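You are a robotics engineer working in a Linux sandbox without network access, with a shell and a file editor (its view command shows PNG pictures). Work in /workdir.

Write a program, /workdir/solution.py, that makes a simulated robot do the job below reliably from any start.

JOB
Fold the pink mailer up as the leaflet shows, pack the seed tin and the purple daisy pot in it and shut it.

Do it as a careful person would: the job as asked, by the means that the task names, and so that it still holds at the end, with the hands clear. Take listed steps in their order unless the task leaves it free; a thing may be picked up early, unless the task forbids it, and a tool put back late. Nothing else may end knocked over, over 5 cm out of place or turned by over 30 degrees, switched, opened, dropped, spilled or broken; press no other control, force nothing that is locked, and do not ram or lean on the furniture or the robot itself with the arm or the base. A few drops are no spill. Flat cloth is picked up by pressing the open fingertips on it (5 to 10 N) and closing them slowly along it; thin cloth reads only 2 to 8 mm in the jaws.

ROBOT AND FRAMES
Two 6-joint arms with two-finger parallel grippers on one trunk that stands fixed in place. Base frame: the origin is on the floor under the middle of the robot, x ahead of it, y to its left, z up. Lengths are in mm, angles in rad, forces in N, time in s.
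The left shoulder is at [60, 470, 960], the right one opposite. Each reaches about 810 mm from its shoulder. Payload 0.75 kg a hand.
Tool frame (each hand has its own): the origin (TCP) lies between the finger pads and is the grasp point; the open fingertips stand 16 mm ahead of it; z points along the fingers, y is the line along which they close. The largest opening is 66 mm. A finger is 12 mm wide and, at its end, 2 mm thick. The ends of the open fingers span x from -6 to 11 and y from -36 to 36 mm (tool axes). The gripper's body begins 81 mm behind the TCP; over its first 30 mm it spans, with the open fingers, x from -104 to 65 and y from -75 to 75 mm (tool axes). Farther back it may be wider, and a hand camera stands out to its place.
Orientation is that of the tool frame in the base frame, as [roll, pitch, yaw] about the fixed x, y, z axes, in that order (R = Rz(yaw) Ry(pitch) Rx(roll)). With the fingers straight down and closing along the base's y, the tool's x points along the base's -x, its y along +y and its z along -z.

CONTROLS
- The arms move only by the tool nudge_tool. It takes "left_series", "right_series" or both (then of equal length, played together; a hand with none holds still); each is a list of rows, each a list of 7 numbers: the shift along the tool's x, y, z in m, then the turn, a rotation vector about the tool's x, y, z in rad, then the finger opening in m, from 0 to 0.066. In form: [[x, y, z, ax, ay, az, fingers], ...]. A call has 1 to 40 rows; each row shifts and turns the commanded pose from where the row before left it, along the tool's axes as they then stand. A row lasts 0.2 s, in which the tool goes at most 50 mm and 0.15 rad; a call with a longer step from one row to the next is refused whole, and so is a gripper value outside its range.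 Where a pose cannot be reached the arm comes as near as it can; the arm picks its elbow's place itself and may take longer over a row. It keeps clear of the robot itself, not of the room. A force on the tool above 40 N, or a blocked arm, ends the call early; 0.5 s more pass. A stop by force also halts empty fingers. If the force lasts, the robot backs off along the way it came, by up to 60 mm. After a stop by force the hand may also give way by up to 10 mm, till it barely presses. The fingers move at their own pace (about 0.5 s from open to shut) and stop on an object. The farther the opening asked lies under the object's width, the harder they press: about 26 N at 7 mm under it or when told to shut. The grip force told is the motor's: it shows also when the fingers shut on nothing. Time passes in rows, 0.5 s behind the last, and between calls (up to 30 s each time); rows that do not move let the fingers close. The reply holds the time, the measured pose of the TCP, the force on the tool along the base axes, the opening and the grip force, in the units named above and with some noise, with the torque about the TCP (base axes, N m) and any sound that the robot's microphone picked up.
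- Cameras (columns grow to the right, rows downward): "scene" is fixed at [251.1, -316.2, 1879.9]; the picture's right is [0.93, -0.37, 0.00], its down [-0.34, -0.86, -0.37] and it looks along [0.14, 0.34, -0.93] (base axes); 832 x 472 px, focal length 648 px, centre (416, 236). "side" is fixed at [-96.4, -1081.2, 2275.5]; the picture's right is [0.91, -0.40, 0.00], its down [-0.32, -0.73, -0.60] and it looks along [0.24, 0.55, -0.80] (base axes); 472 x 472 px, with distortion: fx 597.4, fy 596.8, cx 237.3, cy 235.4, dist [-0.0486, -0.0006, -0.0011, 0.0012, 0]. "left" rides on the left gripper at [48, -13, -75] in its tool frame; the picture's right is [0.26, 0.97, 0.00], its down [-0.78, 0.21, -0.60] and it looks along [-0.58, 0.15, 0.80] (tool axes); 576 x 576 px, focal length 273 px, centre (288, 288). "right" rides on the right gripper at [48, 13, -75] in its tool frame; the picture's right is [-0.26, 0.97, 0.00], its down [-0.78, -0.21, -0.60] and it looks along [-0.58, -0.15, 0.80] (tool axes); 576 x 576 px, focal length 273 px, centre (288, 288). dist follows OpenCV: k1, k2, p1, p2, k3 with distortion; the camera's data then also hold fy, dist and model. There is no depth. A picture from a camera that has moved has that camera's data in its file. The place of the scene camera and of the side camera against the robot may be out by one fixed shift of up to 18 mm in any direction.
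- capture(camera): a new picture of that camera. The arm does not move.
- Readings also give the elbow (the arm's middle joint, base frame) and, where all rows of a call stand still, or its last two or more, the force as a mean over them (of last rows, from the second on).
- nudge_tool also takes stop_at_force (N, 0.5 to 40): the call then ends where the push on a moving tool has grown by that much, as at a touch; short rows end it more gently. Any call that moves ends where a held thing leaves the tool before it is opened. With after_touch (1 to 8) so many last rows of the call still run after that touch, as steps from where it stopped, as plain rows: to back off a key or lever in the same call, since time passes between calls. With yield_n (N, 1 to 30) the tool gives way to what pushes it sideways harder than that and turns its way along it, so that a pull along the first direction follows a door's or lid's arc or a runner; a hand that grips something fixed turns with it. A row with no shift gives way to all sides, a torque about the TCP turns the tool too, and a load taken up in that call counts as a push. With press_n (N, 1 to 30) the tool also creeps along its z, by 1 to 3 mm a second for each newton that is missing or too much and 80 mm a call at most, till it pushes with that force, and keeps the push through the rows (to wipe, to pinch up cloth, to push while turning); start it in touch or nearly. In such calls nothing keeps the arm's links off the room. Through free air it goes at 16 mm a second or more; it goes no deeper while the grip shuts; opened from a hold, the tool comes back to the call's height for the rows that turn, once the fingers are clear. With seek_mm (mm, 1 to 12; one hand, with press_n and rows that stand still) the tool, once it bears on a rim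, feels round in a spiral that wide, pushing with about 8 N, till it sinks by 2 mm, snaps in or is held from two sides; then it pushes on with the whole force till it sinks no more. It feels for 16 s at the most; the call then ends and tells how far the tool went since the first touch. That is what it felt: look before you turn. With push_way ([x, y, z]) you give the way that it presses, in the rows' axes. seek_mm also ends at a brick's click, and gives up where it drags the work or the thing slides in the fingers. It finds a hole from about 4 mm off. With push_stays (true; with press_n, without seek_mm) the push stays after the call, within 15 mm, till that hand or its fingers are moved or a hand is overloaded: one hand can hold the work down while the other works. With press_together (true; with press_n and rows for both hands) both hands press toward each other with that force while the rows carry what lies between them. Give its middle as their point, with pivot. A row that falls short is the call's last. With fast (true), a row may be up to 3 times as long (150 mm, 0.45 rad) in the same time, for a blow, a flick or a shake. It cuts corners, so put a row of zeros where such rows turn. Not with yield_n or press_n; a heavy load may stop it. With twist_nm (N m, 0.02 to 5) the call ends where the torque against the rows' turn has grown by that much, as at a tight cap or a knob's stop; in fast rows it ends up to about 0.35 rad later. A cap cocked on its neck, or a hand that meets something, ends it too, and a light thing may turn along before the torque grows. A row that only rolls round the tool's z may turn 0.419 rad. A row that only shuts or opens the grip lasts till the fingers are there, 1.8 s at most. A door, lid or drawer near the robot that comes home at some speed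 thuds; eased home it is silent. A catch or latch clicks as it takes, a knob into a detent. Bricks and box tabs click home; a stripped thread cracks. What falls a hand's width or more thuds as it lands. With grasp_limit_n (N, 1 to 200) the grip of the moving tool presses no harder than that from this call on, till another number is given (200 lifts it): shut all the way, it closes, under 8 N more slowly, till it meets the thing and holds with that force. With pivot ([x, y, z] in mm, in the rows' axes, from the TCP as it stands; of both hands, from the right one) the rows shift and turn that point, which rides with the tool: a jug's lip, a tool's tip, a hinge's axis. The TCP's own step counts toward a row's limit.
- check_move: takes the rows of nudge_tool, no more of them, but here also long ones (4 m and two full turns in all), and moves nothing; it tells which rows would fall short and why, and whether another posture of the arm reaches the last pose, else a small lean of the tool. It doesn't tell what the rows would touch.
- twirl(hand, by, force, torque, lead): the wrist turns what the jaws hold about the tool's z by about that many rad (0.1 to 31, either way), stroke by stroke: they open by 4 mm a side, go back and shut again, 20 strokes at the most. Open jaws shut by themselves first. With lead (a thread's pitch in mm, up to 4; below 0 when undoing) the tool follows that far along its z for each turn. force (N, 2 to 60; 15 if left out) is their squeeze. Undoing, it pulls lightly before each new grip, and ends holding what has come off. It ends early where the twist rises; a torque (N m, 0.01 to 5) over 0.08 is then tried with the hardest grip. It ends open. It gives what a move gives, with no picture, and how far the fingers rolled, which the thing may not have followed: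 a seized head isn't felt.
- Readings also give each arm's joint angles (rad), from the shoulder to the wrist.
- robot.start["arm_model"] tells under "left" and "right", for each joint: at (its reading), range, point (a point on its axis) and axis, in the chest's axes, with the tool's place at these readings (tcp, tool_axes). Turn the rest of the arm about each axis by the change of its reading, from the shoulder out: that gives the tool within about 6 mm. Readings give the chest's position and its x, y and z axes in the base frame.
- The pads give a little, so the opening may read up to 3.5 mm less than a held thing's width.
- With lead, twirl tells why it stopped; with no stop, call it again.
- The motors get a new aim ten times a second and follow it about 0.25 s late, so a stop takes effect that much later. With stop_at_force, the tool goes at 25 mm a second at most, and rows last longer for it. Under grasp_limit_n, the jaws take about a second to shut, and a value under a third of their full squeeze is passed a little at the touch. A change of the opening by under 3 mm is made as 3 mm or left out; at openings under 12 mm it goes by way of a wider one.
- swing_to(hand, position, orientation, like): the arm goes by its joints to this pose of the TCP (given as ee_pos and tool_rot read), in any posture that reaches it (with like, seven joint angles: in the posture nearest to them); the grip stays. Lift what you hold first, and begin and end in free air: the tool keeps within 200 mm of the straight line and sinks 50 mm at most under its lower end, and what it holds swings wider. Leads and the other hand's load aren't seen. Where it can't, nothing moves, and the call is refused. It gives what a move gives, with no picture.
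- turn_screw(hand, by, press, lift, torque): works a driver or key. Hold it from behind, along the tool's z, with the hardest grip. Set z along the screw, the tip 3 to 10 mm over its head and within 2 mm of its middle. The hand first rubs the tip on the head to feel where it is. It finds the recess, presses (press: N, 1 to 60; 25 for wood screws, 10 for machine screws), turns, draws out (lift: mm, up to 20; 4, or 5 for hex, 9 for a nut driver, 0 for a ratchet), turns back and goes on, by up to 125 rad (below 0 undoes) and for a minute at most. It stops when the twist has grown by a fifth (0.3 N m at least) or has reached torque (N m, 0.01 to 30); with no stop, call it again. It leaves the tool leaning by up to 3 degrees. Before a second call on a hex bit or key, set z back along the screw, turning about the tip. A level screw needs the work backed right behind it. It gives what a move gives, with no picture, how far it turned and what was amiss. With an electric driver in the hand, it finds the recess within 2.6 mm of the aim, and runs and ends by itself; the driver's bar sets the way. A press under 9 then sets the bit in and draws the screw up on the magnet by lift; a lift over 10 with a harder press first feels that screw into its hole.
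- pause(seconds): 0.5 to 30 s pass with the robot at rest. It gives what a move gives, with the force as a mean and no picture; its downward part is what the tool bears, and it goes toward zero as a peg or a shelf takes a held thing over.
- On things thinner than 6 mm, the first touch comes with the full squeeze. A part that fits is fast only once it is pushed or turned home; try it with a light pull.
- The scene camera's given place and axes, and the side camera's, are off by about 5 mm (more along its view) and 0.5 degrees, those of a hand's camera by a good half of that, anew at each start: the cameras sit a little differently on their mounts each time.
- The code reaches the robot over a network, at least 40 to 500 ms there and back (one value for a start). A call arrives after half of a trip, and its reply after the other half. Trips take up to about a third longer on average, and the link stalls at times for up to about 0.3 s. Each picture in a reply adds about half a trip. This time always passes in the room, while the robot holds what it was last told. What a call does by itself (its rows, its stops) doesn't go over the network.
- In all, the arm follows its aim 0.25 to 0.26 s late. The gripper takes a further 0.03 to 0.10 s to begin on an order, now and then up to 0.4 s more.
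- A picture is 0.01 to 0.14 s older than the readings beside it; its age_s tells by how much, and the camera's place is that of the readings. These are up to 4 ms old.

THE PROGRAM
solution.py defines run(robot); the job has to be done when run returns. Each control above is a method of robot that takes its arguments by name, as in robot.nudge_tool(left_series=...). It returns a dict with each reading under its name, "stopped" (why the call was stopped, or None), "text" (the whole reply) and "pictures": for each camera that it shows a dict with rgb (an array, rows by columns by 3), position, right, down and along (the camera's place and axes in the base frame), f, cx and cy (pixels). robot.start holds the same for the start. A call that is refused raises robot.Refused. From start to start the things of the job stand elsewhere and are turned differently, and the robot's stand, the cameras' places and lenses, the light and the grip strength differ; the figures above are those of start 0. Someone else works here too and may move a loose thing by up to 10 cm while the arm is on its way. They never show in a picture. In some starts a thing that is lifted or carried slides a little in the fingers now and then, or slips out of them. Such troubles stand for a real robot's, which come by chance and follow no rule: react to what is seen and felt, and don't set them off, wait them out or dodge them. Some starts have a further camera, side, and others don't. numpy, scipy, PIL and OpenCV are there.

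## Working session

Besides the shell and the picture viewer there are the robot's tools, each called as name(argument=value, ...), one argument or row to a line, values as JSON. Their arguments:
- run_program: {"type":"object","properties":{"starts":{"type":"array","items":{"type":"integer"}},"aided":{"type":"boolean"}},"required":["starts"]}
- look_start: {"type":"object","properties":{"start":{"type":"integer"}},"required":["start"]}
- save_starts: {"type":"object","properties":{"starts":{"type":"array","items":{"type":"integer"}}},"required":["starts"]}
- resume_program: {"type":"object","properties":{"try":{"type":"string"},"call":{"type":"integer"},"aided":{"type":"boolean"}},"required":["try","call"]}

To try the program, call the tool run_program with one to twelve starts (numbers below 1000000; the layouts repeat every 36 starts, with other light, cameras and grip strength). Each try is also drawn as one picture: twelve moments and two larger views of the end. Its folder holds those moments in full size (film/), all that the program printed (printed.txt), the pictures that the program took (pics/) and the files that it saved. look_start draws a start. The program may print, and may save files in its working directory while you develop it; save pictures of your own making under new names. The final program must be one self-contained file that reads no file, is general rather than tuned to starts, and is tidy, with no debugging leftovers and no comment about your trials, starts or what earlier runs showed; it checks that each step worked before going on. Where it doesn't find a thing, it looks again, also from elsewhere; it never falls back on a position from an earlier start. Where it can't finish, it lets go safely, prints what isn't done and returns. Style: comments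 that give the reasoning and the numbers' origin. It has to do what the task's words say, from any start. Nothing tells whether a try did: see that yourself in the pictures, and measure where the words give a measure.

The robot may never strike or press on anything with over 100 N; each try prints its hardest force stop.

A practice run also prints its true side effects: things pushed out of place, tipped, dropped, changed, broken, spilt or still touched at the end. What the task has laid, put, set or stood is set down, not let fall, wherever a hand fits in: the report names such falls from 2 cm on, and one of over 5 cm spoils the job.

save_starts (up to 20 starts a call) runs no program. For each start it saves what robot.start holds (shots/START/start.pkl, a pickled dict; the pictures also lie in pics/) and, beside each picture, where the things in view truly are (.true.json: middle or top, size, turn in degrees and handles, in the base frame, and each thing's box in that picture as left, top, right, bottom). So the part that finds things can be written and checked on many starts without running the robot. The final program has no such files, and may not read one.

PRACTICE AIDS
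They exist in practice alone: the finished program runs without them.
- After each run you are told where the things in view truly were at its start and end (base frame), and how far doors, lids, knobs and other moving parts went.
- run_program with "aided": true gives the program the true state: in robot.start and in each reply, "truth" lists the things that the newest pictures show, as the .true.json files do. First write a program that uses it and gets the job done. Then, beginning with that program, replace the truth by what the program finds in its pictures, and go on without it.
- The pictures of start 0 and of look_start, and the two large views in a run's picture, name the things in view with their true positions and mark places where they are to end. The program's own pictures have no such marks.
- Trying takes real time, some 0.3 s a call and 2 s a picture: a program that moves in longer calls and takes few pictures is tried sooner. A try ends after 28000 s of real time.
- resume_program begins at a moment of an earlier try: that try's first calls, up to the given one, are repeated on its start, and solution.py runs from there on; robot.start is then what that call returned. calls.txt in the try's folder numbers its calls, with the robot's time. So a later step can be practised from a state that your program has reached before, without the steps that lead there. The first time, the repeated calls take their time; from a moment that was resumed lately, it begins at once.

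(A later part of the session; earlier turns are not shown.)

```bash
cd /workdir; cat src/dev.py | head -170; cat src/fake.py
```

```text
# ================= development wrapper =================
import pickle, builtins, os, sys, time, traceback, copy
np.set_printoptions(precision=1, suppress=True, linewidth=220)
AIDED_LOOK = True; AIDED_THINGS = True; SAVE = True; RESUME = None; STOP_AFTER = None; CHUNK = 0; BOTH = False
_out = open('out.txt', 'w'); _sum = open('sum.txt', 'w')
def log(*a): builtins.print(*a, file=_out, flush=True)
def print(*a): t = ' '.join(map(str, a)); t = t if 'CRASH' in t else t.split('\n')[0][:150]; log('#', t); builtins.print(t, file=_sum, flush=True)
TN = {'front wall': 'front', 'back wall': 'back', 'lid': 'lid', 'tuck flap': 'tuck'}
for _s in SIDE:
    TN.update({_s + ' outer wall': _s + ' outer', _s + ' wall top': _s + ' top', _s + ' inner wall': _s + ' inner',
               _s + ' front ear': _s + ' front ear', _s + ' back ear': _s + ' back ear', _s + ' lid wing': _s + ' wing'})
def short(k): return ''.join(w[0] for w in k.split()).upper() if ' ' in k else k
class Spy:
    def __init__(s, robot):
        s.robot = robot; s.start = robot.start; s.Refused = robot.Refused; s.n = 0; s.ang = dict.fromkeys(CREASES, 0.0); s.things = {}; s.trace = []; s.pose = None; s.stale = []; s.job = None; s.what = ''; s.note(robot.start)
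    def note(s, r):
        T = r.get('truth')
        if not T: return
        P = {'front wall': (-54, 0), 'back wall': (54, 0), 'left outer wall': (0, 83.4), 'right outer wall': (0, -83.4)}; a = []; b = []; yaw = s.pose[2] if s.pose is not None else 0
        for t in T:
            k = t['name'].replace('pink mailer ', ''); s.things[k] = t
            if k in TN: s.ang[TN[k]] = t['now']
            if k == 'pink mailer': a.append((0, 0)); b.append(t['centre'][:2]); yaw = t['yaw'] + 90
            if k in P: a.append(P[k]); b.append(t['pivot'][:2])
        if a:
            a = np.array(a, float); b = np.array(b); da = a - a.mean(0); db = b - b.mean(0)
            ang = np.arctan2((da[:, 0] * db[:, 1] - da[:, 1] * db[:, 0]).sum(), (da * db).sum()) if len(a) > 2 else np.radians(yaw)
            s.pose = vec(*(b.mean(0) - yawed(ang)[:2, :2] @ a.mean(0)), np.degrees(ang))
        seen = {TN[t['name'][12:]]: t for t in T if t['name'][12:] in TN}; s.stale = [k for k in s.ang if k not in seen]
        for wall, kids in (('back', ('lid', 'left back ear', 'right back ear')), ('front', ('left front ear', 'right front ear')), ('left outer', ('left top',)), ('right outer', ('right top',))):
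            for k in kids:
                if wall in s.stale and k in seen and s.pose is not None:
                    Rb = yawed(np.radians(s.pose[2])); X = Rb.T @ (vec(*seen[k]['pivot']) - vec(*s.pose[:2], 741.4))
                    out = np.cross(vec(0, 0, 1), vec(*PANELS[wall][2], 0)); a = np.degrees(np.arctan2(X[2], (X - vec(*PANELS[wall][1], 0)) @ out))
                    if 'ear' in k:
                        ax = Rb.T @ vec(*seen[k]['axis']); ax = ax * np.sign(ax[2] if abs(ax[2]) > .1 else (ax @ out) * (X - vec(*PANELS[wall][1], 0)) @ out); a = np.degrees(np.arctan2(ax[2], ax @ out))
                    s.ang[wall] = a; s.stale.remove(wall)
    gauge = (np.eye(2), np.zeros(2), 0.)
    def g(s, p): return s.gauge[0] @ vec(*p[:2]) + s.gauge[1]
    def state(s): return None if s.pose is None else vec(*s.g(s.pose), s.pose[2] + s.gauge[2], *s.ang.values())
    def __getattr__(s, name):
        def f(**k):
            r = getattr(s.robot, name)(**k); s.n += 1; s.note(r)
            for l in r.get('text', '').split('\n'):
                if any(w in l for w in ('short', 'sound', 'heard', 'left the tool', 'stopped')): print('   >>', s.n, l[:160])
                elif re.sub(r'[-\d.]+', '', l)[:60] not in SEEN: SEEN.add(re.sub(r'[-\d.]+', '', l)[:60]); s.n > 3 and 'tru' not in l[:12] and log('   TEXT', s.n, l[:200])
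            return r
        return f
    def show(s, tag, hands):
        A = s.job.arms; o = f'{s.n} {tag}'
        for h in [h for h in SIDE if h in hands or (BOTH and s.job.holding[h])]:
            a = A.arm[h]; o += f" |{h[0]} {np.round(A.tip(h)).astype(int)} e{np.round(A.miss(h)).astype(int)} F{np.round(A.axes.T @ a.force).astype(int)}" + (f' w{a.opening:.1f}' if .5 < a.opening < 65 else '')
        box = None
        if s.pose is not None:
            box = (vec(*s.g(s.pose), 741.4), s.pose[2] + s.gauge[2], s.things.get('pink mailer', {}).get('tilt', 0)); d = A.axes.T @ (box[0] - A.origin); y = box[1] - s.job.eyes.state()[2]
            if max(abs(d[:2]).max(), abs(y) * 1.5, box[2]) > 1.5: o += f' box({d[0]:.0f},{d[1]:.0f},{y:.0f},t{box[2]})'
        ang = s.ang if s.pose is not None else s.job.angles
        if not hasattr(s.job, 'shown'): s.job.shown = dict.fromkeys(CREASES, 0)
        ch = {k: round(v) for k, v in ang.items() if abs(v - s.job.shown[k]) >= 1.5}; s.job.shown.update(ch)
        log(re.sub(r'\[ +', '[', re.sub(' +', ' ', o)), *[f'{short(k)}={v}' for k, v in ch.items()])
        s.trace.append(dict(n=s.n, tag=tag, ang=dict(ang), box=box, frame=(A.axes, A.origin), hands={h: (*A.pose(h), A.arm[h].opening) for h in SIDE}, q={h: A.arm[h].aim for h in SIDE}))
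S = None; SEEN = set()
_play = Arms.play
def play(self, tracks, free=False, rest=0, **k):
    f = sys._getframe(1); names = []
    while f and f.f_code.co_name != 'until': names.append(f.f_code.co_name); f = f.f_back
    tag = '.'.join([n for n in names if n not in ('move', '<lambda>', 'play')][:2][::-1])
    n = len(next(iter(tracks.values())))
    try:
        if CHUNK and not free and n > CHUNK:
            for i in range(0, n, CHUNK):
                r = _play(self, {h: t[i:i + CHUNK] for h, t in tracks.items()}, free, rest * (i + CHUNK >= n), **k)
                if i + CHUNK < n: S.show(tag + '~', tracks)
            return r
        return _play(self, tracks, free, rest, **k)
    finally:
        for h in tracks:
            if abs(tracks[h][-1][0] - self.arm[h].offset - self.arm[h].q).max() > .15: print('   BRANCH', S.n, tag, tracks[h][-1][0] - self.arm[h].offset, self.arm[h].q)
        if not (tag.endswith('settle') or tag.startswith('stand_by')): S.show(tag, tracks)
Arms.play = play
_shoot = Eyes.shoot
def shoot(self, camera):
    p = _shoot(self, camera); S.shots[camera] = p; return p
Eyes.shoot = shoot
def dump(kind, eyes, views, **more):
    if SAVE:
        pics = {c: dict(f=S.shots[c]['f'], cx=S.shots[c]['cx'], cy=S.shots[c]['cy'], png=cv2.imencode('.png', np.asarray(S.shots[c]['rgb']))[1], axes=v[0], place=v[1], slack=v[2]) for c, v in views.items()}
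        pickle.dump(dict(kind=kind, what=S.what, n=S.n, pics=pics, truth=S.state(), stale=S.stale, things={k: dict(S.things[k], centre=[*S.g(S.things[k]['centre']), S.things[k]['centre'][2]]) for k in THINGS if k in S.things}, gauge=S.gauge,
                         hands={h: (*a.pose(), a.opening, a.q + a.offset) for h, a in eyes.arms.arm.items()}, **more), open(f'look{S.n:04d}.pkl', 'wb'))
_sight = Eyes.sight
def sight(self, hand):
    ok = _sight(self, hand); S.views = {}
    if ok: v = self.sightings[-1][4]; dump('sight', self, {hand: (v.axes, v.place, v.slack)}, after=self.state(), sighting=self.sightings[-1][:4])
    log(S.n, 'SIGHT', hand, ok, self.state()[:3], np.degrees(self.arms.arm[hand].offset)); return ok
Eyes.sight = sight
_view = Eyes.view
def view(self, camera):
    v = _view(self, camera); S.views[camera] = (v.axes, v.place, v.slack); return v
Eyes.view = view
_look = getattr(Eyes, 'look', None)
def look(self, hands, unsure, moved):
    before = self.state(); S.views = {}; t0 = time.process_time(); ok = False
    try:
        if AIDED_LOOK:
            for c in ['scene', *SIDE]: self.view(c)
            t = S.state()
            if t is not None: self.believe(t)
            ok = True
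        else: ok = _look(self, hands, unsure, moved)
    finally:
        dump('look', self, S.views, before=before, after=self.state(), free=hands, unsure=unsure, moved=moved)
        t, e = S.state(), self.state()
        o = f'{S.n} LOOK {e[:3]} ' + ' '.join(f'{short(k)}={self.angles[k]:.0f}' for k in (unsure if len(unsure) < 8 else CREASES))
        if t is not None and not AIDED_LOOK:
            o += f' | err {(e - t)[:3]} ' + ' '.join(f'{short(k)}{d:+.0f}' + '?' * (k in S.stale) for k, d in zip(CREASES, (e - t)[3:]) if abs(d) > 2.5) + f' {time.process_time() - t0:.1f}s'
        log(o, '' if ok else 'FAILED')
        if not ok or (t is not None and 'survey' in S.job.done and (abs(e - t) > np.r_[4, 4, 2, [99 if k in S.stale else 15 for k in CREASES]]).any()): print('   L', re.sub(r'LOOK.*\|', '', o), '' if ok else 'FAILED')
    return ok
Eyes.look = look
_thing = getattr(Eyes, 'find_thing', None)
def find_thing(self, name, views=None):
    if views is not None:
        p = _thing(self, name, views) if not AIDED_THINGS else None
        if p is not None and np.linalg.norm(p - S.job.things[name]) > 12: print('   MOVED', S.n, name, S.job.things[name], p, *([S.g(S.things[name]['centre'])] if name in S.things else []))
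        return p
    S.views = {}; p = None
    try:
        if AIDED_THINGS:
            for c in ['scene', RIGHT]: self.view(c)
            p = S.g(S.things[name]['centre']) if S.pose is not None or name not in S.job.things else S.job.things[name]
        else: p = _thing(self, name)
    finally:
        dump('thing', self, S.views, name=name, after=self.state()); log(S.n, 'THING', name, p, *(['err', p - S.g(S.things[name]['centre'])] if name in S.things and p is not None else []))
    return p
Eyes.find_thing = find_thing
def run(robot):
    global S
    S = Spy(robot); S.shots = {}; S.views = {}; job = S.job = Job(S); skip = None
    if RESUME:
        d = pickle.load(open('/workdir/runs/' + RESUME + '.pkl', 'rb')); S.n = d['n']; skip = d['what']
        for h in SIDE: job.arms.arm[h].__dict__.update(d['arm'][h])
        job.arms.reframe(*d['frame']); job.angles.update(d['eyes'].pop('angles')); job.eyes.__dict__.update(d['eyes']); job.holding.update(d['holding']); job.things.update(d['things']); job.done.update(d['done'])
        S.ang.update({k: d['ang'][k] for k in S.stale}); S.things = {**d['sthings'], **S.things}; S.gauge = d['gauge']
    try:
        for i, part in enumerate(job.plan()):
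            if skip:
                if part[0] == skip: skip = None
                continue
            S.what = part[0]; log('--', part[0]); t0 = time.process_time(); job.until(*part)
            t = S.state() if S.state() is not None else job.eyes.state()
            print(f'c{S.n}', part[0], *([np.round(t[:3]).astype(int)] + [f'{short(k)}={a:.0f}' for k, a in zip(CREASES, t[3:]) if abs(a - getattr(job, 'told', {}).get(k, 0)) > 3])); job.told = dict(zip(CREASES, t[3:]))
            if part[0] == 'find the mailer' and S.pose is not None:
                print('   cal', *[np.degrees(a.offset) for a in job.arms.arm.values()], len(job.eyes.sightings), 'err', (job.eyes.state() - t)[:3])
                if S.pose is not None: e = job.eyes.state(); Q = yawed(np.radians(e[2] - S.pose[2]))[:2, :2]; S.gauge = (Q, e[:2] - Q @ S.pose[:2], e[2] - S.pose[2])
                if SAVE: pickle.dump(dict(bare=job.eyes.bare), open('map.pkl', 'wb'))
            pickle.dump(dict(n=S.n, what=part[0], arm={h: a.__dict__ for h, a in job.arms.arm.items()}, frame=(job.arms.origin, job.arms.axes), holding=job.holding, things=job.things, done=job.done, ang=S.ang, sthings=S.things, gauge=S.gauge,
                             eyes={k: v for k, v in job.eyes.__dict__.items() if k not in ('robot', 'arms', 'views', 'overview', 'sightings')}), open(f'c{S.n}.pkl', 'wb'))
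            if part[0] == STOP_AFTER: break
        else: print('ALL DONE')
    except Unfinished as what:
        print('NOT DONE', what)
    except Exception:
        print('CRASH', traceback.format_exc()[-900:])
    pickle.dump(S.trace, open('trace.pkl', 'wb'))
"""dry run: checks reach and paths only"""
import pickle,sys,os,json,glob
D='/workdir/tmp/dry'+os.environ.get('D',''); os.makedirs(D,exist_ok=True); os.chdir(D); exec(open('/workdir/solution.py').read())
SAVE=False; RESUME=None; AIDED_LOOK=AIDED_THINGS=True; N=int(sys.argv[1])
class Fake:
    class Refused(Exception): pass
    def __init__(s,n):
        s.start=pickle.load(open(f'/workdir/shots/{n}/start.pkl','rb')); s.start['truth']=[t for f in glob.glob(f'/workdir/shots/{n}/pics/*.true.json') for t in json.load(open(f))['things'] if 'mailer' not in t['name']]
        s.r=dict(s.start); del s.r['truth']; s.r['text']=''; s.r['stopped']=None; s.n=0; s.rows=0
    def put(s,h,w):
        a=S.job.arms.arm[h]; q=a.aim-a.offset; p,R=forward(h,q); f=sys._getframe(); names=[]
        while f: names.append(f.f_code.co_name); f=f.f_back
        if w<1: w=2. if 'pinch' in names else 5. if 'squeeze' in names else 9. if 'fold_side' in names else w
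        if w==20 and ('park' in names or 'pack' in names): w=49. if 'tin' in S.what else 40.
        s.r.update({h+'_ee_pos':p,h+'_tool_rot':Rotation.from_matrix(R).as_euler('xyz'),h+'_joint angles':np.insert(q,2,0),h+'_width':w})
    def swing_to(s,**k): return dict(s.r)
    def nudge_tool(s,**k):
        s.n+=1; s.rows+=max(len(k.get(h+'_series',[])) for h in SIDE)
        for h in SIDE:
            for r in k.get(h+'_series',[]): assert np.linalg.norm(r[:3])<=.05 and np.linalg.norm(r[3:6])<=.15 and 0<=r[6]<=.0660001,r
            if h+'_series' in k: s.put(h,r[6]*1000)
        return dict(s.r)
    def capture(s,camera): return dict(s.r,pictures=s.start['pictures'])
    def pause(s,**k): return dict(s.r)
Eyes.view=lambda s,c:None; Eyes.sight=lambda s,h:log('sight',h)
def find_blank(s):
    c0,a=pickle.load(open('/workdir/tmp/poses.pkl','rb'))[N]; s.believe(np.r_[c0,np.degrees(a),np.zeros(len(CREASES))]); return True
Eyes.find_blank=find_blank
def finish(s): s.bare=pickle.load(open('/workdir/tmp/rooms.pkl','rb'))[N]
Eyes.finish_survey=finish; Eyes.calibrate=lambda s:None
_ex=Arms.exerted; Arms.exerted=lambda s,h:_ex(s,h) if 'survey' in S.job.done else vec(0,0,-20)
_row=Arm.command_for
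def row(s,q,*a):
    if abs(q-s.aim).max()>.3: print('JUMP',s.hand,S.n,s.aim,q)
    return _row(s,q,*a)
Arm.command_for=row; Arm.learn=lambda *a:None
V={'__name__':'v'}; exec(open('/workdir/dev/viz.py').read(),V); _play2=Arms.play
SW=[]
def play2(s,tracks,free=False,*a,**k):
    hit={}
    for h,t in tracks.items():
        Q=np.array([q for q,_,_ in t]); tr=sys._getframe(1).f_code.co_name=='travel'; Q=Q[-1:] if tr else Q; m=np.minimum(Q-JOINT_RANGE[:,0],JOINT_RANGE[:,1]-Q).min(0)
        if os.environ.get('LIM') and (abs(Q[:,4]).min()<.3 or m.min()<.12): print('LIM',S.n+1,sys._getframe(2).f_code.co_name,h,'q5 %.2f'%abs(Q[:,4]).min(),'j%d %.2f'%(m.argmin()+1,m.min()))
    if RIGHT in tracks and not any(w in S.what for w in ('find','aside','pack')):
        for q,w,_ in tracks[RIGHT]: SW.append((S.what,free,*forward(RIGHT,q),w))
    for h in (tracks if len(sys.argv)>2 and re.search(os.environ.get('WHAT',''),S.what) else ()):
        for q,w,_ in tracks[h][::2]:
            hands={o:(*s.aim(o),s.arm[o].width) for o in SIDE}; hands[h]=(*s.from_base(*forward(h,q)),w)
            for c in V['contacts'](dict(ang=S.job.angles,hands=hands,frame=(s.axes,s.origin)),float(os.environ.get('NEAR',1))):
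                n,d=c.rsplit(' ',1)
                if (free and n[0]==h[0] and 'floor' not in n) or '-r.' in n or 'platform' in n or 'table' in n or re.search(os.environ.get('ALSO','zzz'),n): hit[n]=min(hit.get(n,99),int(d))
    hit={k:v for k,v in hit.items() if v<8}
    if hit: print('PATH',S.n+1,sys._getframe(2).f_code.co_name,hit)
    return _play2(s,tracks,free,*a,**k)
Arms.play=play2
_slide=Job.slide
def slide(s):
    if not hasattr(s,'at'): s.at=f'{s.things[TIN]} {s.things[POT]} {np.linalg.norm(s.things[TIN]-s.things[POT]):.0f}'
    _slide(s)
Job.slide=slide
if os.environ.get('OFF'):
    OFF=vec(*eval(os.environ['OFF'])); _sl=Job.slide
    def slide2(s):
        _sl(s); st=s.eyes.state(); st[:3]+=OFF; s.eyes.believe(st); s.done.add(tuple(s.place))
    Job.slide=slide2; Job.put_in_place=lambda s,k:s.place is None or tuple(s.place) in s.done or s.slide()
f=Fake(N); run(f); builtins.print(N,'dry',f.n,round(f.rows*.2+f.n*.7),[l.strip()[:170] for l in open('sum.txt') if not l.startswith('c') and not l.startswith('PATH')][:4],getattr(S.job,'at',''))
if os.environ.get('SWEEP'):
    pickle.dump(SW,open('/workdir/tmp/sweep.pkl','wb'))
```

```bash
cd /workdir; ls runs/077_start117; grep -v '^c[0-9]' runs/077_start117/sum.txt | cut -c1-200 | head -20; grep -n 'survey' runs/077_start117/out.txt | grep -i 'move' | cut -c1-220 | sed -n 1,30p
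```

```text
calls.txt
film
film.png
look0007.pkl
look0009.pkl
look0011.pkl
look0013.pkl
look0016.pkl
look0018.pkl
look0021.pkl
look0023.pkl
look0025.pkl
look0027.pkl
look0029.pkl
look0031.pkl
look0064.pkl
look0069.pkl
look0072.pkl
out.txt
pics
printed.txt
solution.py
sum.txt
trace.pkl
trying again to find the mailer: the hand does not meet the blank
trying again to find the mailer: the right arm would run into its end stops
   L 69  err [ 2.2  0.3 -0. ]  6.2s FAILED
trying again to find the mailer: the mailer is not in sight, or not in any shape that it should have
   L 72  err [ 2.2  0.3 -0. ]  5.5s FAILED
trying again to find the mailer: the mailer is not in sight, or not in any shape that it should have
NOT DONE find the mailer
```

```bash
cd /workdir; grep -n 'survey\|bear_down\|SIGHT\|release' runs/077_start117/out.txt | cut -c1-160 | sed -n 14,60p; echo; for d in runs/077_start11[3-6] runs/077_start12*; do echo $d; grep ' survey |' $d/out.txt | cut -c1-90 | tr '\n' ';' | sed 's/ survey//g' | cut -c1-420; echo; done
```

```text
16:18 SIGHT left True [347.5 168.4  35.2] [ 0.  -0.1 -0.4  0.6 -0.2  1.4]
17:19 survey.travel |l [95 25 314] e[0 -2 1] F[-3 5 -2] box(-2,2,0,t0)
18:20 survey.travel |r [-23 -125 176] e[0 1 -3] F[-12 -3 -1] box(-2,2,0,t0)
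19:21 SIGHT right True [348.1 169.5  35.3] [-0.7  0.4  0.2  2.4 -1.3  3.1]
20:22 survey.travel |r [-62 -44 198] e[0 -2 2] F[12 5 1] box(-3,1,0,t0)
21:23 SIGHT right True [347.7 168.9  35.3] [-0.7  0.5 -0.1  2.4 -1.3  3.3]
22:24 survey.travel |r [-97 4 214] e[2 1 2] F[-8 -9 -2] box(-2,1,0,t0)
23:25 SIGHT right True [347.5 169.   35.3] [-0.7  0.3 -0.1  2.3 -0.9  3.4]
24:26 survey.travel |r [-88 -98 155] e[1 1 1] F[3 3 0] box(-2,1,0,t0)
25:27 SIGHT right True [347.8 169.2  35.3] [-0.7  0.3 -0.2  2.3 -0.9  3.4]
26:28 survey.travel |r [-71 -175 181] e[-2 -1 0] F[-12 -1 -1] box(-2,1,0,t0)
27:29 SIGHT right True [348.  169.3  35.3] [-0.8  0.2 -0.1  2.3 -0.9  3.3]
28:30 survey.travel |r [-92 -103 210] e[0 4 2] F[-12 -6 -4] box(-2,1,0,t0)
29:31 SIGHT right True [347.9 169.2  35.3] [-0.8  0.2 -0.1  2.3 -0.9  3.3]
30:32 survey.travel |r [-203 -405 314] e[1 -3 0] F[0 0 -3] box(-2,1,0,t0)
31:34 bear_down.travel |l [86 106 40] e[1 1 1] F[-1 1 2] box(-2,1,-0,t0)
32:35 survey.bear_down |l [84 108 15] e[-1 3 0] F[-2 3 2] box(-2,1,-0,t0)
33:39 survey.bear_down |l [85 104 9] e[0 -1 0] F[-1 0 2] box(-2,1,-0,t0)
36:40 survey |l [83 106 4] e[-2 1 0] F[-3 6 14] box(-2,0,0,t0)
37:41 survey |l [83 106 3] e[-2 1 1] F[-3 7 20] box(-2,0,-0,t0)
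38:42 survey |l [83 105 3] e[-2 0 3] F[-4 11 27]
39:43 survey.release |l [85 105 29] e[0 0 -1] F[2 -2 -4]
40:44 bear_down.travel |r [26 -125 39] e[-4 0 0] F[-10 -3 2]
41:45 survey.bear_down |r [26 -125 11] e[-4 0 -4] F[-10 -4 2]
42:49 survey.bear_down |r [27 -123 4] e[-3 2 -5] F[-12 -3 3]
43:50 survey |r [30 -123 3] e[0 2 -1] F[-8 -3 12]
44:51 survey |r [31 -123 3] e[1 2 1] F[-10 -3 14]
45:52 survey |r [31 -123 3] e[1 2 3] F[-8 -3 14]
46:53 survey |r [32 -123 3] e[2 2 5] F[-5 -2 13] box(2,0,1,t0)
47:54 survey |r [32 -123 3] e[2 2 7] F[-13 -3 18] box(2,0,0,t0)
48:55 survey |r [33 -122 3] e[3 3 9] F[-13 -4 19] box(3,1,0,t0)
49:56 survey |r [34 -122 2] e[4 3 10] F[-10 -4 18] box(3,1,0,t0)
53:59 recover.release |r [31 -123 23] e[1 2 1] F[13 3 -5] box(4,1,0,t0)
55:65 survey.travel |l [-31 105 314] e[0 1 1] F[-2 4 -3] box(-2,1,-0,t0)

runs/077_start113
38 |l [30 125 4] e[0 0 0] F[-3 3 10] box(-4,2,-0,t0);39 |l [30 125 4] e[0 0 2] F[-4 4 13] box(-4,1,0,t0);40 |l [31 124 4] e[1 -1 4] F[-5 8 20] box(-4,-0,-0,t0);41 |l [31 123 4] e[1 -2 6] F[-6 9 22] box(-3,-1,0,t0);49 |r [31 -126 5] e[1 -1 1] F[-3 -3 9] box(-3,-1,-0,t0);50 |r [32 -126 5] e[2 -1 3] F[-7 -2 12] box(-3,-1,-0,t0);51 |r [32 -125 4] e[2 0 4] F[-7 -4 14] box(-2,0,0,t0);52 |r [33 -125 4] e[3 0 6] F[-9 -4 16];

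runs/077_start114
33 |l [85 105 3] e[0 0 -1] F[-3 5 9] box(-7,2,0,t0);34 |l [85 104 3] e[0 -1 1] F[-4 5 15] box(-7,2,1,t0);35 |l [86 104 2] e[1 -1 2] F[-5 8 20] box(-6,2,0,t0);36 |l [86 103 3] e[1 -2 5] F[-8 10 25] box(-6,1,0,t0);43 |r [85 -104 6] e[0 1 2] F[-1 -3 9] box(-5,0,0,t0);44 |r [85 -103 6] e[0 2 4] F[-2 -5 12] box(-5,0,0,t0);45 |r [86 -103 5] e[1 2 5] F[-5 -8 15] box(-5,1,1,t0);46 |r [86 -102 5] e[1 3 7] F[-8 -9 20] box(-4,1

runs/077_start115
39 |l [31 124 4] e[1 -1 0] F[-3 5 13] box(4,-2,0,t0);40 |l [32 123 4] e[2 -2 2] F[-3 6 16] box(4,-3,-0,t0);41 |l [32 123 4] e[2 -2 4] F[-5 9 21] box(4,-3,0,t0);42 |l [32 122 4] e[2 -3 6] F[-7 10 24] box(4,-4,0,t0);50 |r [29 -126 3] e[-1 -1 -1] F[-4 -2 9] box(5,-3,0,t0);51 |r [29 -126 3] e[-1 -1 1] F[-5 -3 10] box(5,-3,0,t0);52 |r [30 -125 3] e[0 0 3] F[-8 -3 13] box(6,-3,0,t0);53 |r [30 -125 3] e[0 0 5] F[-8 -3 13] b

runs/077_start116
38 |l [30 125 5] e[0 0 1] F[-7 3 16] box(3,-1,0,t0);39 |l [30 125 5] e[0 0 3] F[-8 5 21] box(4,-2,-0,t0);40 |l [31 124 5] e[1 -1 5] F[-11 6 23] box(4,-2,-0,t0);46 |r [30 -124 5] e[0 1 1] F[-3 -5 11] box(4,-2,0,t0);47 |r [31 -124 5] e[1 1 3] F[-4 -7 13] box(4,-2,0,t0);48 |r [31 -124 4] e[1 1 4] F[-5 -8 14] box(5,-1,-0,t0);49 |r [32 -122 5] e[2 3 7] F[-6 -8 18] box(6,0,-0,t0);50 |r [32 -122 5] e[2 3 9] F[-6 -8 19] box(

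runs/077_start120
36 |l [28 127 3] e[-2 2 -1] F[-3 4 9] box(-1,-3,-1,t0);37 |l [29 127 3] e[-1 2 1] F[-5 7 16] box(-1,-3,-0,t0);44 |r [31 -125 4] e[1 0 0] F[-3 -2 9] box(0,-4,-0,t0);45 |r [31 -125 4] e[1 0 2] F[-5 -6 13] box(0,-4,-0,t0);46 |r [31 -124 4] e[1 1 4] F[-7 -6 16] box(1,-4,-1,t0);

runs/077_start121
37 |l [29 124 3] e[-1 -1 -1] F[-6 0 10] box(-7,1,1,t0);38 |l [29 124 3] e[-1 -1 1] F[-8 0 14] box(-7,1,1,t0);39 |l [30 123 3] e[0 -2 3] F[-11 1 20] box(-6,0,0,t0);40 |l [31 124 3] e[1 -1 5] F[-12 0 22] box(-5,0,1,t0);47 |r [30 -125 5] e[0 0 1] F[1 -2 8] box(-4,1,0,t0);48 |r [30 -124 4] e[0 1 2] F[0 -3 11] box(-4,1,0,t0);49 |r [30 -124 4] e[0 1 4] F[1 -7 14] box(-4,2,0,t0);50 |r [30 -123 4] e[0 2 6] F[-1 -6 15] box(-4

runs/077_start122
36 |l [30 126 4] e[0 1 0] F[-8 0 10] box(2,-4,-1,t0);37 |l [31 126 3] e[1 1 1] F[-9 0 14] box(2,-4,-1,t0);38 |l [32 126 3] e[2 1 3] F[-9 1 15] box(3,-4,-1,t0);39 |l [33 126 3] e[3 1 5] F[-9 2 18] box(4,-4,-2,t0);40 |l [34 126 3] e[4 1 7] F[-12 1 22] box(5,-4,-1,t0);47 |r [86 -105 5] e[1 0 1] F[1 -6 10] box(6,-4,-1,t0);48 |r [86 -105 5] e[1 0 3] F[0 -8 13] box(5,-4,-1,t0);49 |r [86 -104 5] e[1 1 5] F[0 -12 18] box(5,-

runs/077_start123
32 |l [32 124 4] e[2 -1 0] F[-2 1 6] box(9,-0,-0,t0);33 |l [33 123 4] e[3 -2 2] F[-2 2 10] box(9,-1,-1,t0);34 |l [33 123 4] e[3 -2 4] F[-5 1 12] box(10,-1,-0,t0);35 |l [34 123 4] e[4 -2 6] F[-8 5 17] box(10,-2,-0,t0);36 |l [34 122 4] e[4 -3 8] F[-10 6 21] box(10,-2,-1,t0);43 |r [179 -99 5] e[1 1 1] F[-3 -5 12] box(11,-2,-0,t0);44 |r [179 -99 5] e[1 1 3] F[-4 -8 18] box(11,-1,-0,t0);45 |r [180 -98 5] e[2 2 5] F[-6 -9 

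runs/077_start124
33 |l [85 106 3] e[0 1 -1] F[-6 3 11] box(-4,-3,-0,t0);34 |l [86 105 3] e[1 0 1] F[-8 4 18] box(-3,-4,-0,t0);35 |l [86 105 3] e[1 0 3] F[-9 6 20] box(-2,-4,-0,t0);36 |l [87 105 3] e[2 0 5] F[-9 5 22] box(-1,-5,-0,t0);44 |r [178 -99 6] e[0 1 2] F[-4 -5 11] box(-1,-4,-0,t0);45 |r [178 -99 6] e[0 1 4] F[-4 -7 16] box(-1,-4,-0,t0);46 |r [179 -98 6] e[1 2 6] F[-5 -9 18] box(-0,-4,-0,t0);47 |r [179 -97 6] e[1 3 8] F[-6 -10
```

```bash
cd /workdir; grep -n 'locked\|SIDE_WALL_SHAPES' src/*.py; sed -n '/    def look(self, hands/,/^    def [a-z_]*(self, name/p' src/4_see.py | head -90
```

```text
src/3_arm.py:276:        direct way is blocked, the wrist first draws back and comes in from a like place."""
src/4_see.py:14:SIDE_WALL_SHAPES = ((0, 0, 0), (27, 10, 9), (46, 15, 10), (46, 45, 66), (90, 85, 94))
src/4_see.py:228:def measure(views, expected, unsure, moved, locked):
src/4_see.py:246:    indices = [3 + i for i, name in enumerate(CREASES) if name in unsure and name not in locked and name.split()[-1] in SWING]
src/4_see.py:255:                trials += [with_values([i, i + 1, i + 2], shape) for shape in SIDE_WALL_SHAPES]
src/4_see.py:261:    spread = np.r_[5, 5, 2, [0.3 if name in locked else 5 if name in unsure else 2 for name in CREASES]]
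src/4_see.py:369:        self.locked = set()             # creases that a latched side wall holds
src/4_see.py:398:            state = measure(views, self.state(), *doubts, self.locked)
src/5_job.py:308:        blocked = u < np.interp(v, [-310, -235, -120, -50], [125, 166, 166, 213]) - margin
src/5_job.py:311:            blocked |= cdist(places.reshape(-1, 2), rim[:, :2]).min(1).reshape(blocked.shape) < 42 - margin
src/5_job.py:312:        return blocked
src/5_job.py:716:        self.eyes.locked.update(name for name in CREASES if name.endswith('ear'))
src/5_job.py:784:        self.angles.update(zip(chain, SIDE_WALL_SHAPES[-1]))
src/5_job.py:931:            self.eyes.locked.update(f'{hand} {part}' for part in ('outer', 'top', 'inner'))
src/5_job.py:933:        self.eyes.locked.update(('front', 'back'))
    def look(self, hands, unsure, moved):
        """Measures the mailer. If it is not as expected, everything about it is searched for. Returns whether it was found."""
        views = self.views = [self.view(camera) for camera in ('scene', *hands)]
        for doubts in ((unsure, moved), (CREASES, 100)):
            state = measure(views, self.state(), *doubts, self.locked)
            wrong, seen = np.array([view.misfit(Shape(state)) for view in views]).T
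            if wrong.max() < 0.08 and seen.max() > 0.3:
                self.believe(state)
                return True
        return False

    def find_thing(self, name, views=None):
```

```bash
cd /workdir; grep -n 'fold the right side wall' runs/077_start115/out.txt | head; awk '/-- fold the right side wall/,/-- latch the right/' runs/077_start115/out.txt | cut -c1-200 | tail -48
```

```text
290:-- fold the right side wall
341:# c437 fold the right side wall [389  19  -2] RO=90 RT=87 RI=92
386 fold_side.hold_front |l [-56 41 47] e[-1 1 1] F[0 0 -2] w7.2
387 hold_front.pinch |l [-56 40 47] e[-2 0 1] F[3 -4 0] w1.9 box(-3,-0,-0,t0)
388 fold_side.hold_front |l [-57 41 47] e[-2 1 1] F[1 -3 10] w1.9 box(-3,-0,-0,t0)
390 LOOK [384.4  22.2  -2.4] front=89 | err [ 0.3  1.1 -0.1] LT+4 LI-4 RFE+7 0.3s 
391 fold_side.travel |r [8 -241 34] e[2 -1 -1] F[-5 0 2]
392 fold_side |r [6 -233 13] e[0 -1 -1] F[-3 -1 4]
394 fold_side |l [-51 47 54] e[1 0 0] F[5 -4 -5] w1.9 box(3,0,0,t9)
395 fold_side |r [10 -195 26] e[4 -3 1] F[-1 -5 -5] box(6,4,1,t9) RO=4 RI=2
396 fold_side |l [-48 39 47] e[4 0 1] F[-2 4 18] w1.9 |r [7 -178 52] e[1 1 2] F[-1 -2 -6] box(6,-1,0,t0) RO=30 RT=10 RI=9
397 LOOK [391.2  22.4  -2.3] RO=31 RT=8 RI=8 | err [1.  1.2 0.1] LT+4 LI-4 RFE+7 0.2s 
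398 fold_side |r [6 -87 89] e[0 2 3] F[-3 -6 3] RO=89 RT=5 RI=4
399 fold_side |r [12 -52 68] e[6 2 6] F[-3 -7 4] w42.6 RT=84 RI=11
400 fold_side |r [9 -42 24] e[3 2 6] F[-2 -4 5] w41.4 RT=99 RI=44
#    >> 401 stopped in row 9 (right hand): the held thing left the tool; the commanded pose is now the measured one
404 fold_side |r [3 -77 22] e[-3 0 1] F[0 0 -5] w9.1 box(-1,-2,0,t1) RT=79 RI=102 RBE=90
405 fold_side |r [3 -82 22] e[-3 -1 1] F[-1 -1 -7] w8.4 box(-1,-2,-0,t1)
#    >> 406 heard: click, click
406 fold_side |r [-1 -83 6] e[-7 -2 -9] F[2 4 12] w9.1 box(-1,-3,-0,t0) back=89 RT=82 RI=98
407 fold_side |r [-1 -82 5] e[0 0 1] F[2 4 7] w8.7 box(-1,-3,-0,t0)
408 fold_side |r [-1 -83 4] e[0 -1 0] F[1 0 8] w23.2 box(-1,-3,-0,t0)
409 fold_side.back_off |r [-23 -77 107] e[0 6 5] F[0 0 -4] w23.9 box(-1,-3,-0,t0)
412 LOOK [390.2  23.7  -2.7] RO=82 RT=85 RI=94 back=87 | err [0.2 4.1 0. ] lid+3 tuck+3? LT+4 LI-4 RO-8 RT+3 RI-3 0.4s 
#    L 412  err [0.2 4.1 0. ] lid+3 tuck+3? LT+4 LI-4 RO-8 RT+3 RI-3 0.4s 
413 fold_side.travel |r [-2 -107 100] e[-1 4 2] F[-4 -6 1] w57.8 box(-0,-4,-0,t0)
414 fold_side |r [14 -86 53] e[6 -4 0] F[-6 -10 2] w52.8 box(1,-3,1,t0)
415 fold_side |r [9 -45 20] e[3 0 2] F[-3 -7 3] w42.6 box(2,-2,1,t0)
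#    >> 416 stopped in row 9 (right hand): the held thing left the tool; the commanded pose is now the measured one
#    >> 417 stopped (right hand): the held thing left the tool; the commanded pose is now the measured one
419 fold_side |r [6 -77 23] e[0 -1 2] F[0 1 -1] w9.5 box(2,-2,1,t0) RT=85 RI=95
420 fold_side |r [7 -82 23] e[1 -1 2] F[3 6 0] w8.4 box(2,-2,1,t0)
421 fold_side |r [1 -83 6] e[-5 -2 -9] F[1 4 11] w9.1 box(0,-3,0,t0)
422 fold_side |r [1 -83 4] e[0 0 0] F[2 3 8] w8.7 box(0,-4,0,t0)
423 fold_side |r [1 -83 4] e[0 0 0] F[1 1 3] w14.1 box(0,-4,0,t0)
424 fold_side |r [1 -80 26] e[0 2 1] F[0 -1 -5] w14.1 box(1,-3,1,t0)
425 fold_side |r [3 -81 27] e[2 2 2] F[2 1 0] w8.4 box(3,-2,1,t0)
426 fold_side |r [-2 -82 13] e[-3 0 -6] F[4 5 16] w9.1 box(1,-3,0,t0) RT=86
427 fold_side |r [-2 -83 11] e[-1 0 0] F[0 -1 8] w8.7 box(1,-3,0,t0)
428 fold_side |r [-3 -84 9] e[-1 -1 -2] F[-1 -1 2] w13.7 box(1,-3,0,t0) RI=93
429 fold_side |r [-4 -81 24] e[-1 3 -1] F[5 8 -4] w13.7 box(1,-3,1,t0)
430 fold_side |r [-3 -82 24] e[0 2 -1] F[5 10 1] w8.4 box(1,-3,1,t0)
431 fold_side |r [-9 -85 10] e[-7 -1 -9] F[2 5 16] w9.1 box(-1,-5,-0,t0) RT=88
432 fold_side |r [-9 -85 8] e[0 0 0] F[1 1 10] w8.7 box(-2,-5,-0,t0)
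433 fold_side |r [-10 -85 7] e[0 0 0] F[-1 1 1] w23.6 box(-1,-5,0,t0)
434 fold_side.back_off |r [-30 -83 109] e[2 2 3] F[0 0 -4] w23.6 box(-1,-5,0,t0)
437 LOOK [390.9  23.5  -2.2] RO=86 RT=85 RI=94 back=88 | err [1.7 4.1 0.1] tuck+3? LT+4 LI-4 RO-3 0.3s 
#    L 437  err [1.7 4.1 0.1] tuck+3? LT+4 LI-4 RO-3 0.3s 
# c437 fold the right side wall [389  19  -2] RO=90 RT=87 RI=92
-- latch the right side wall
```

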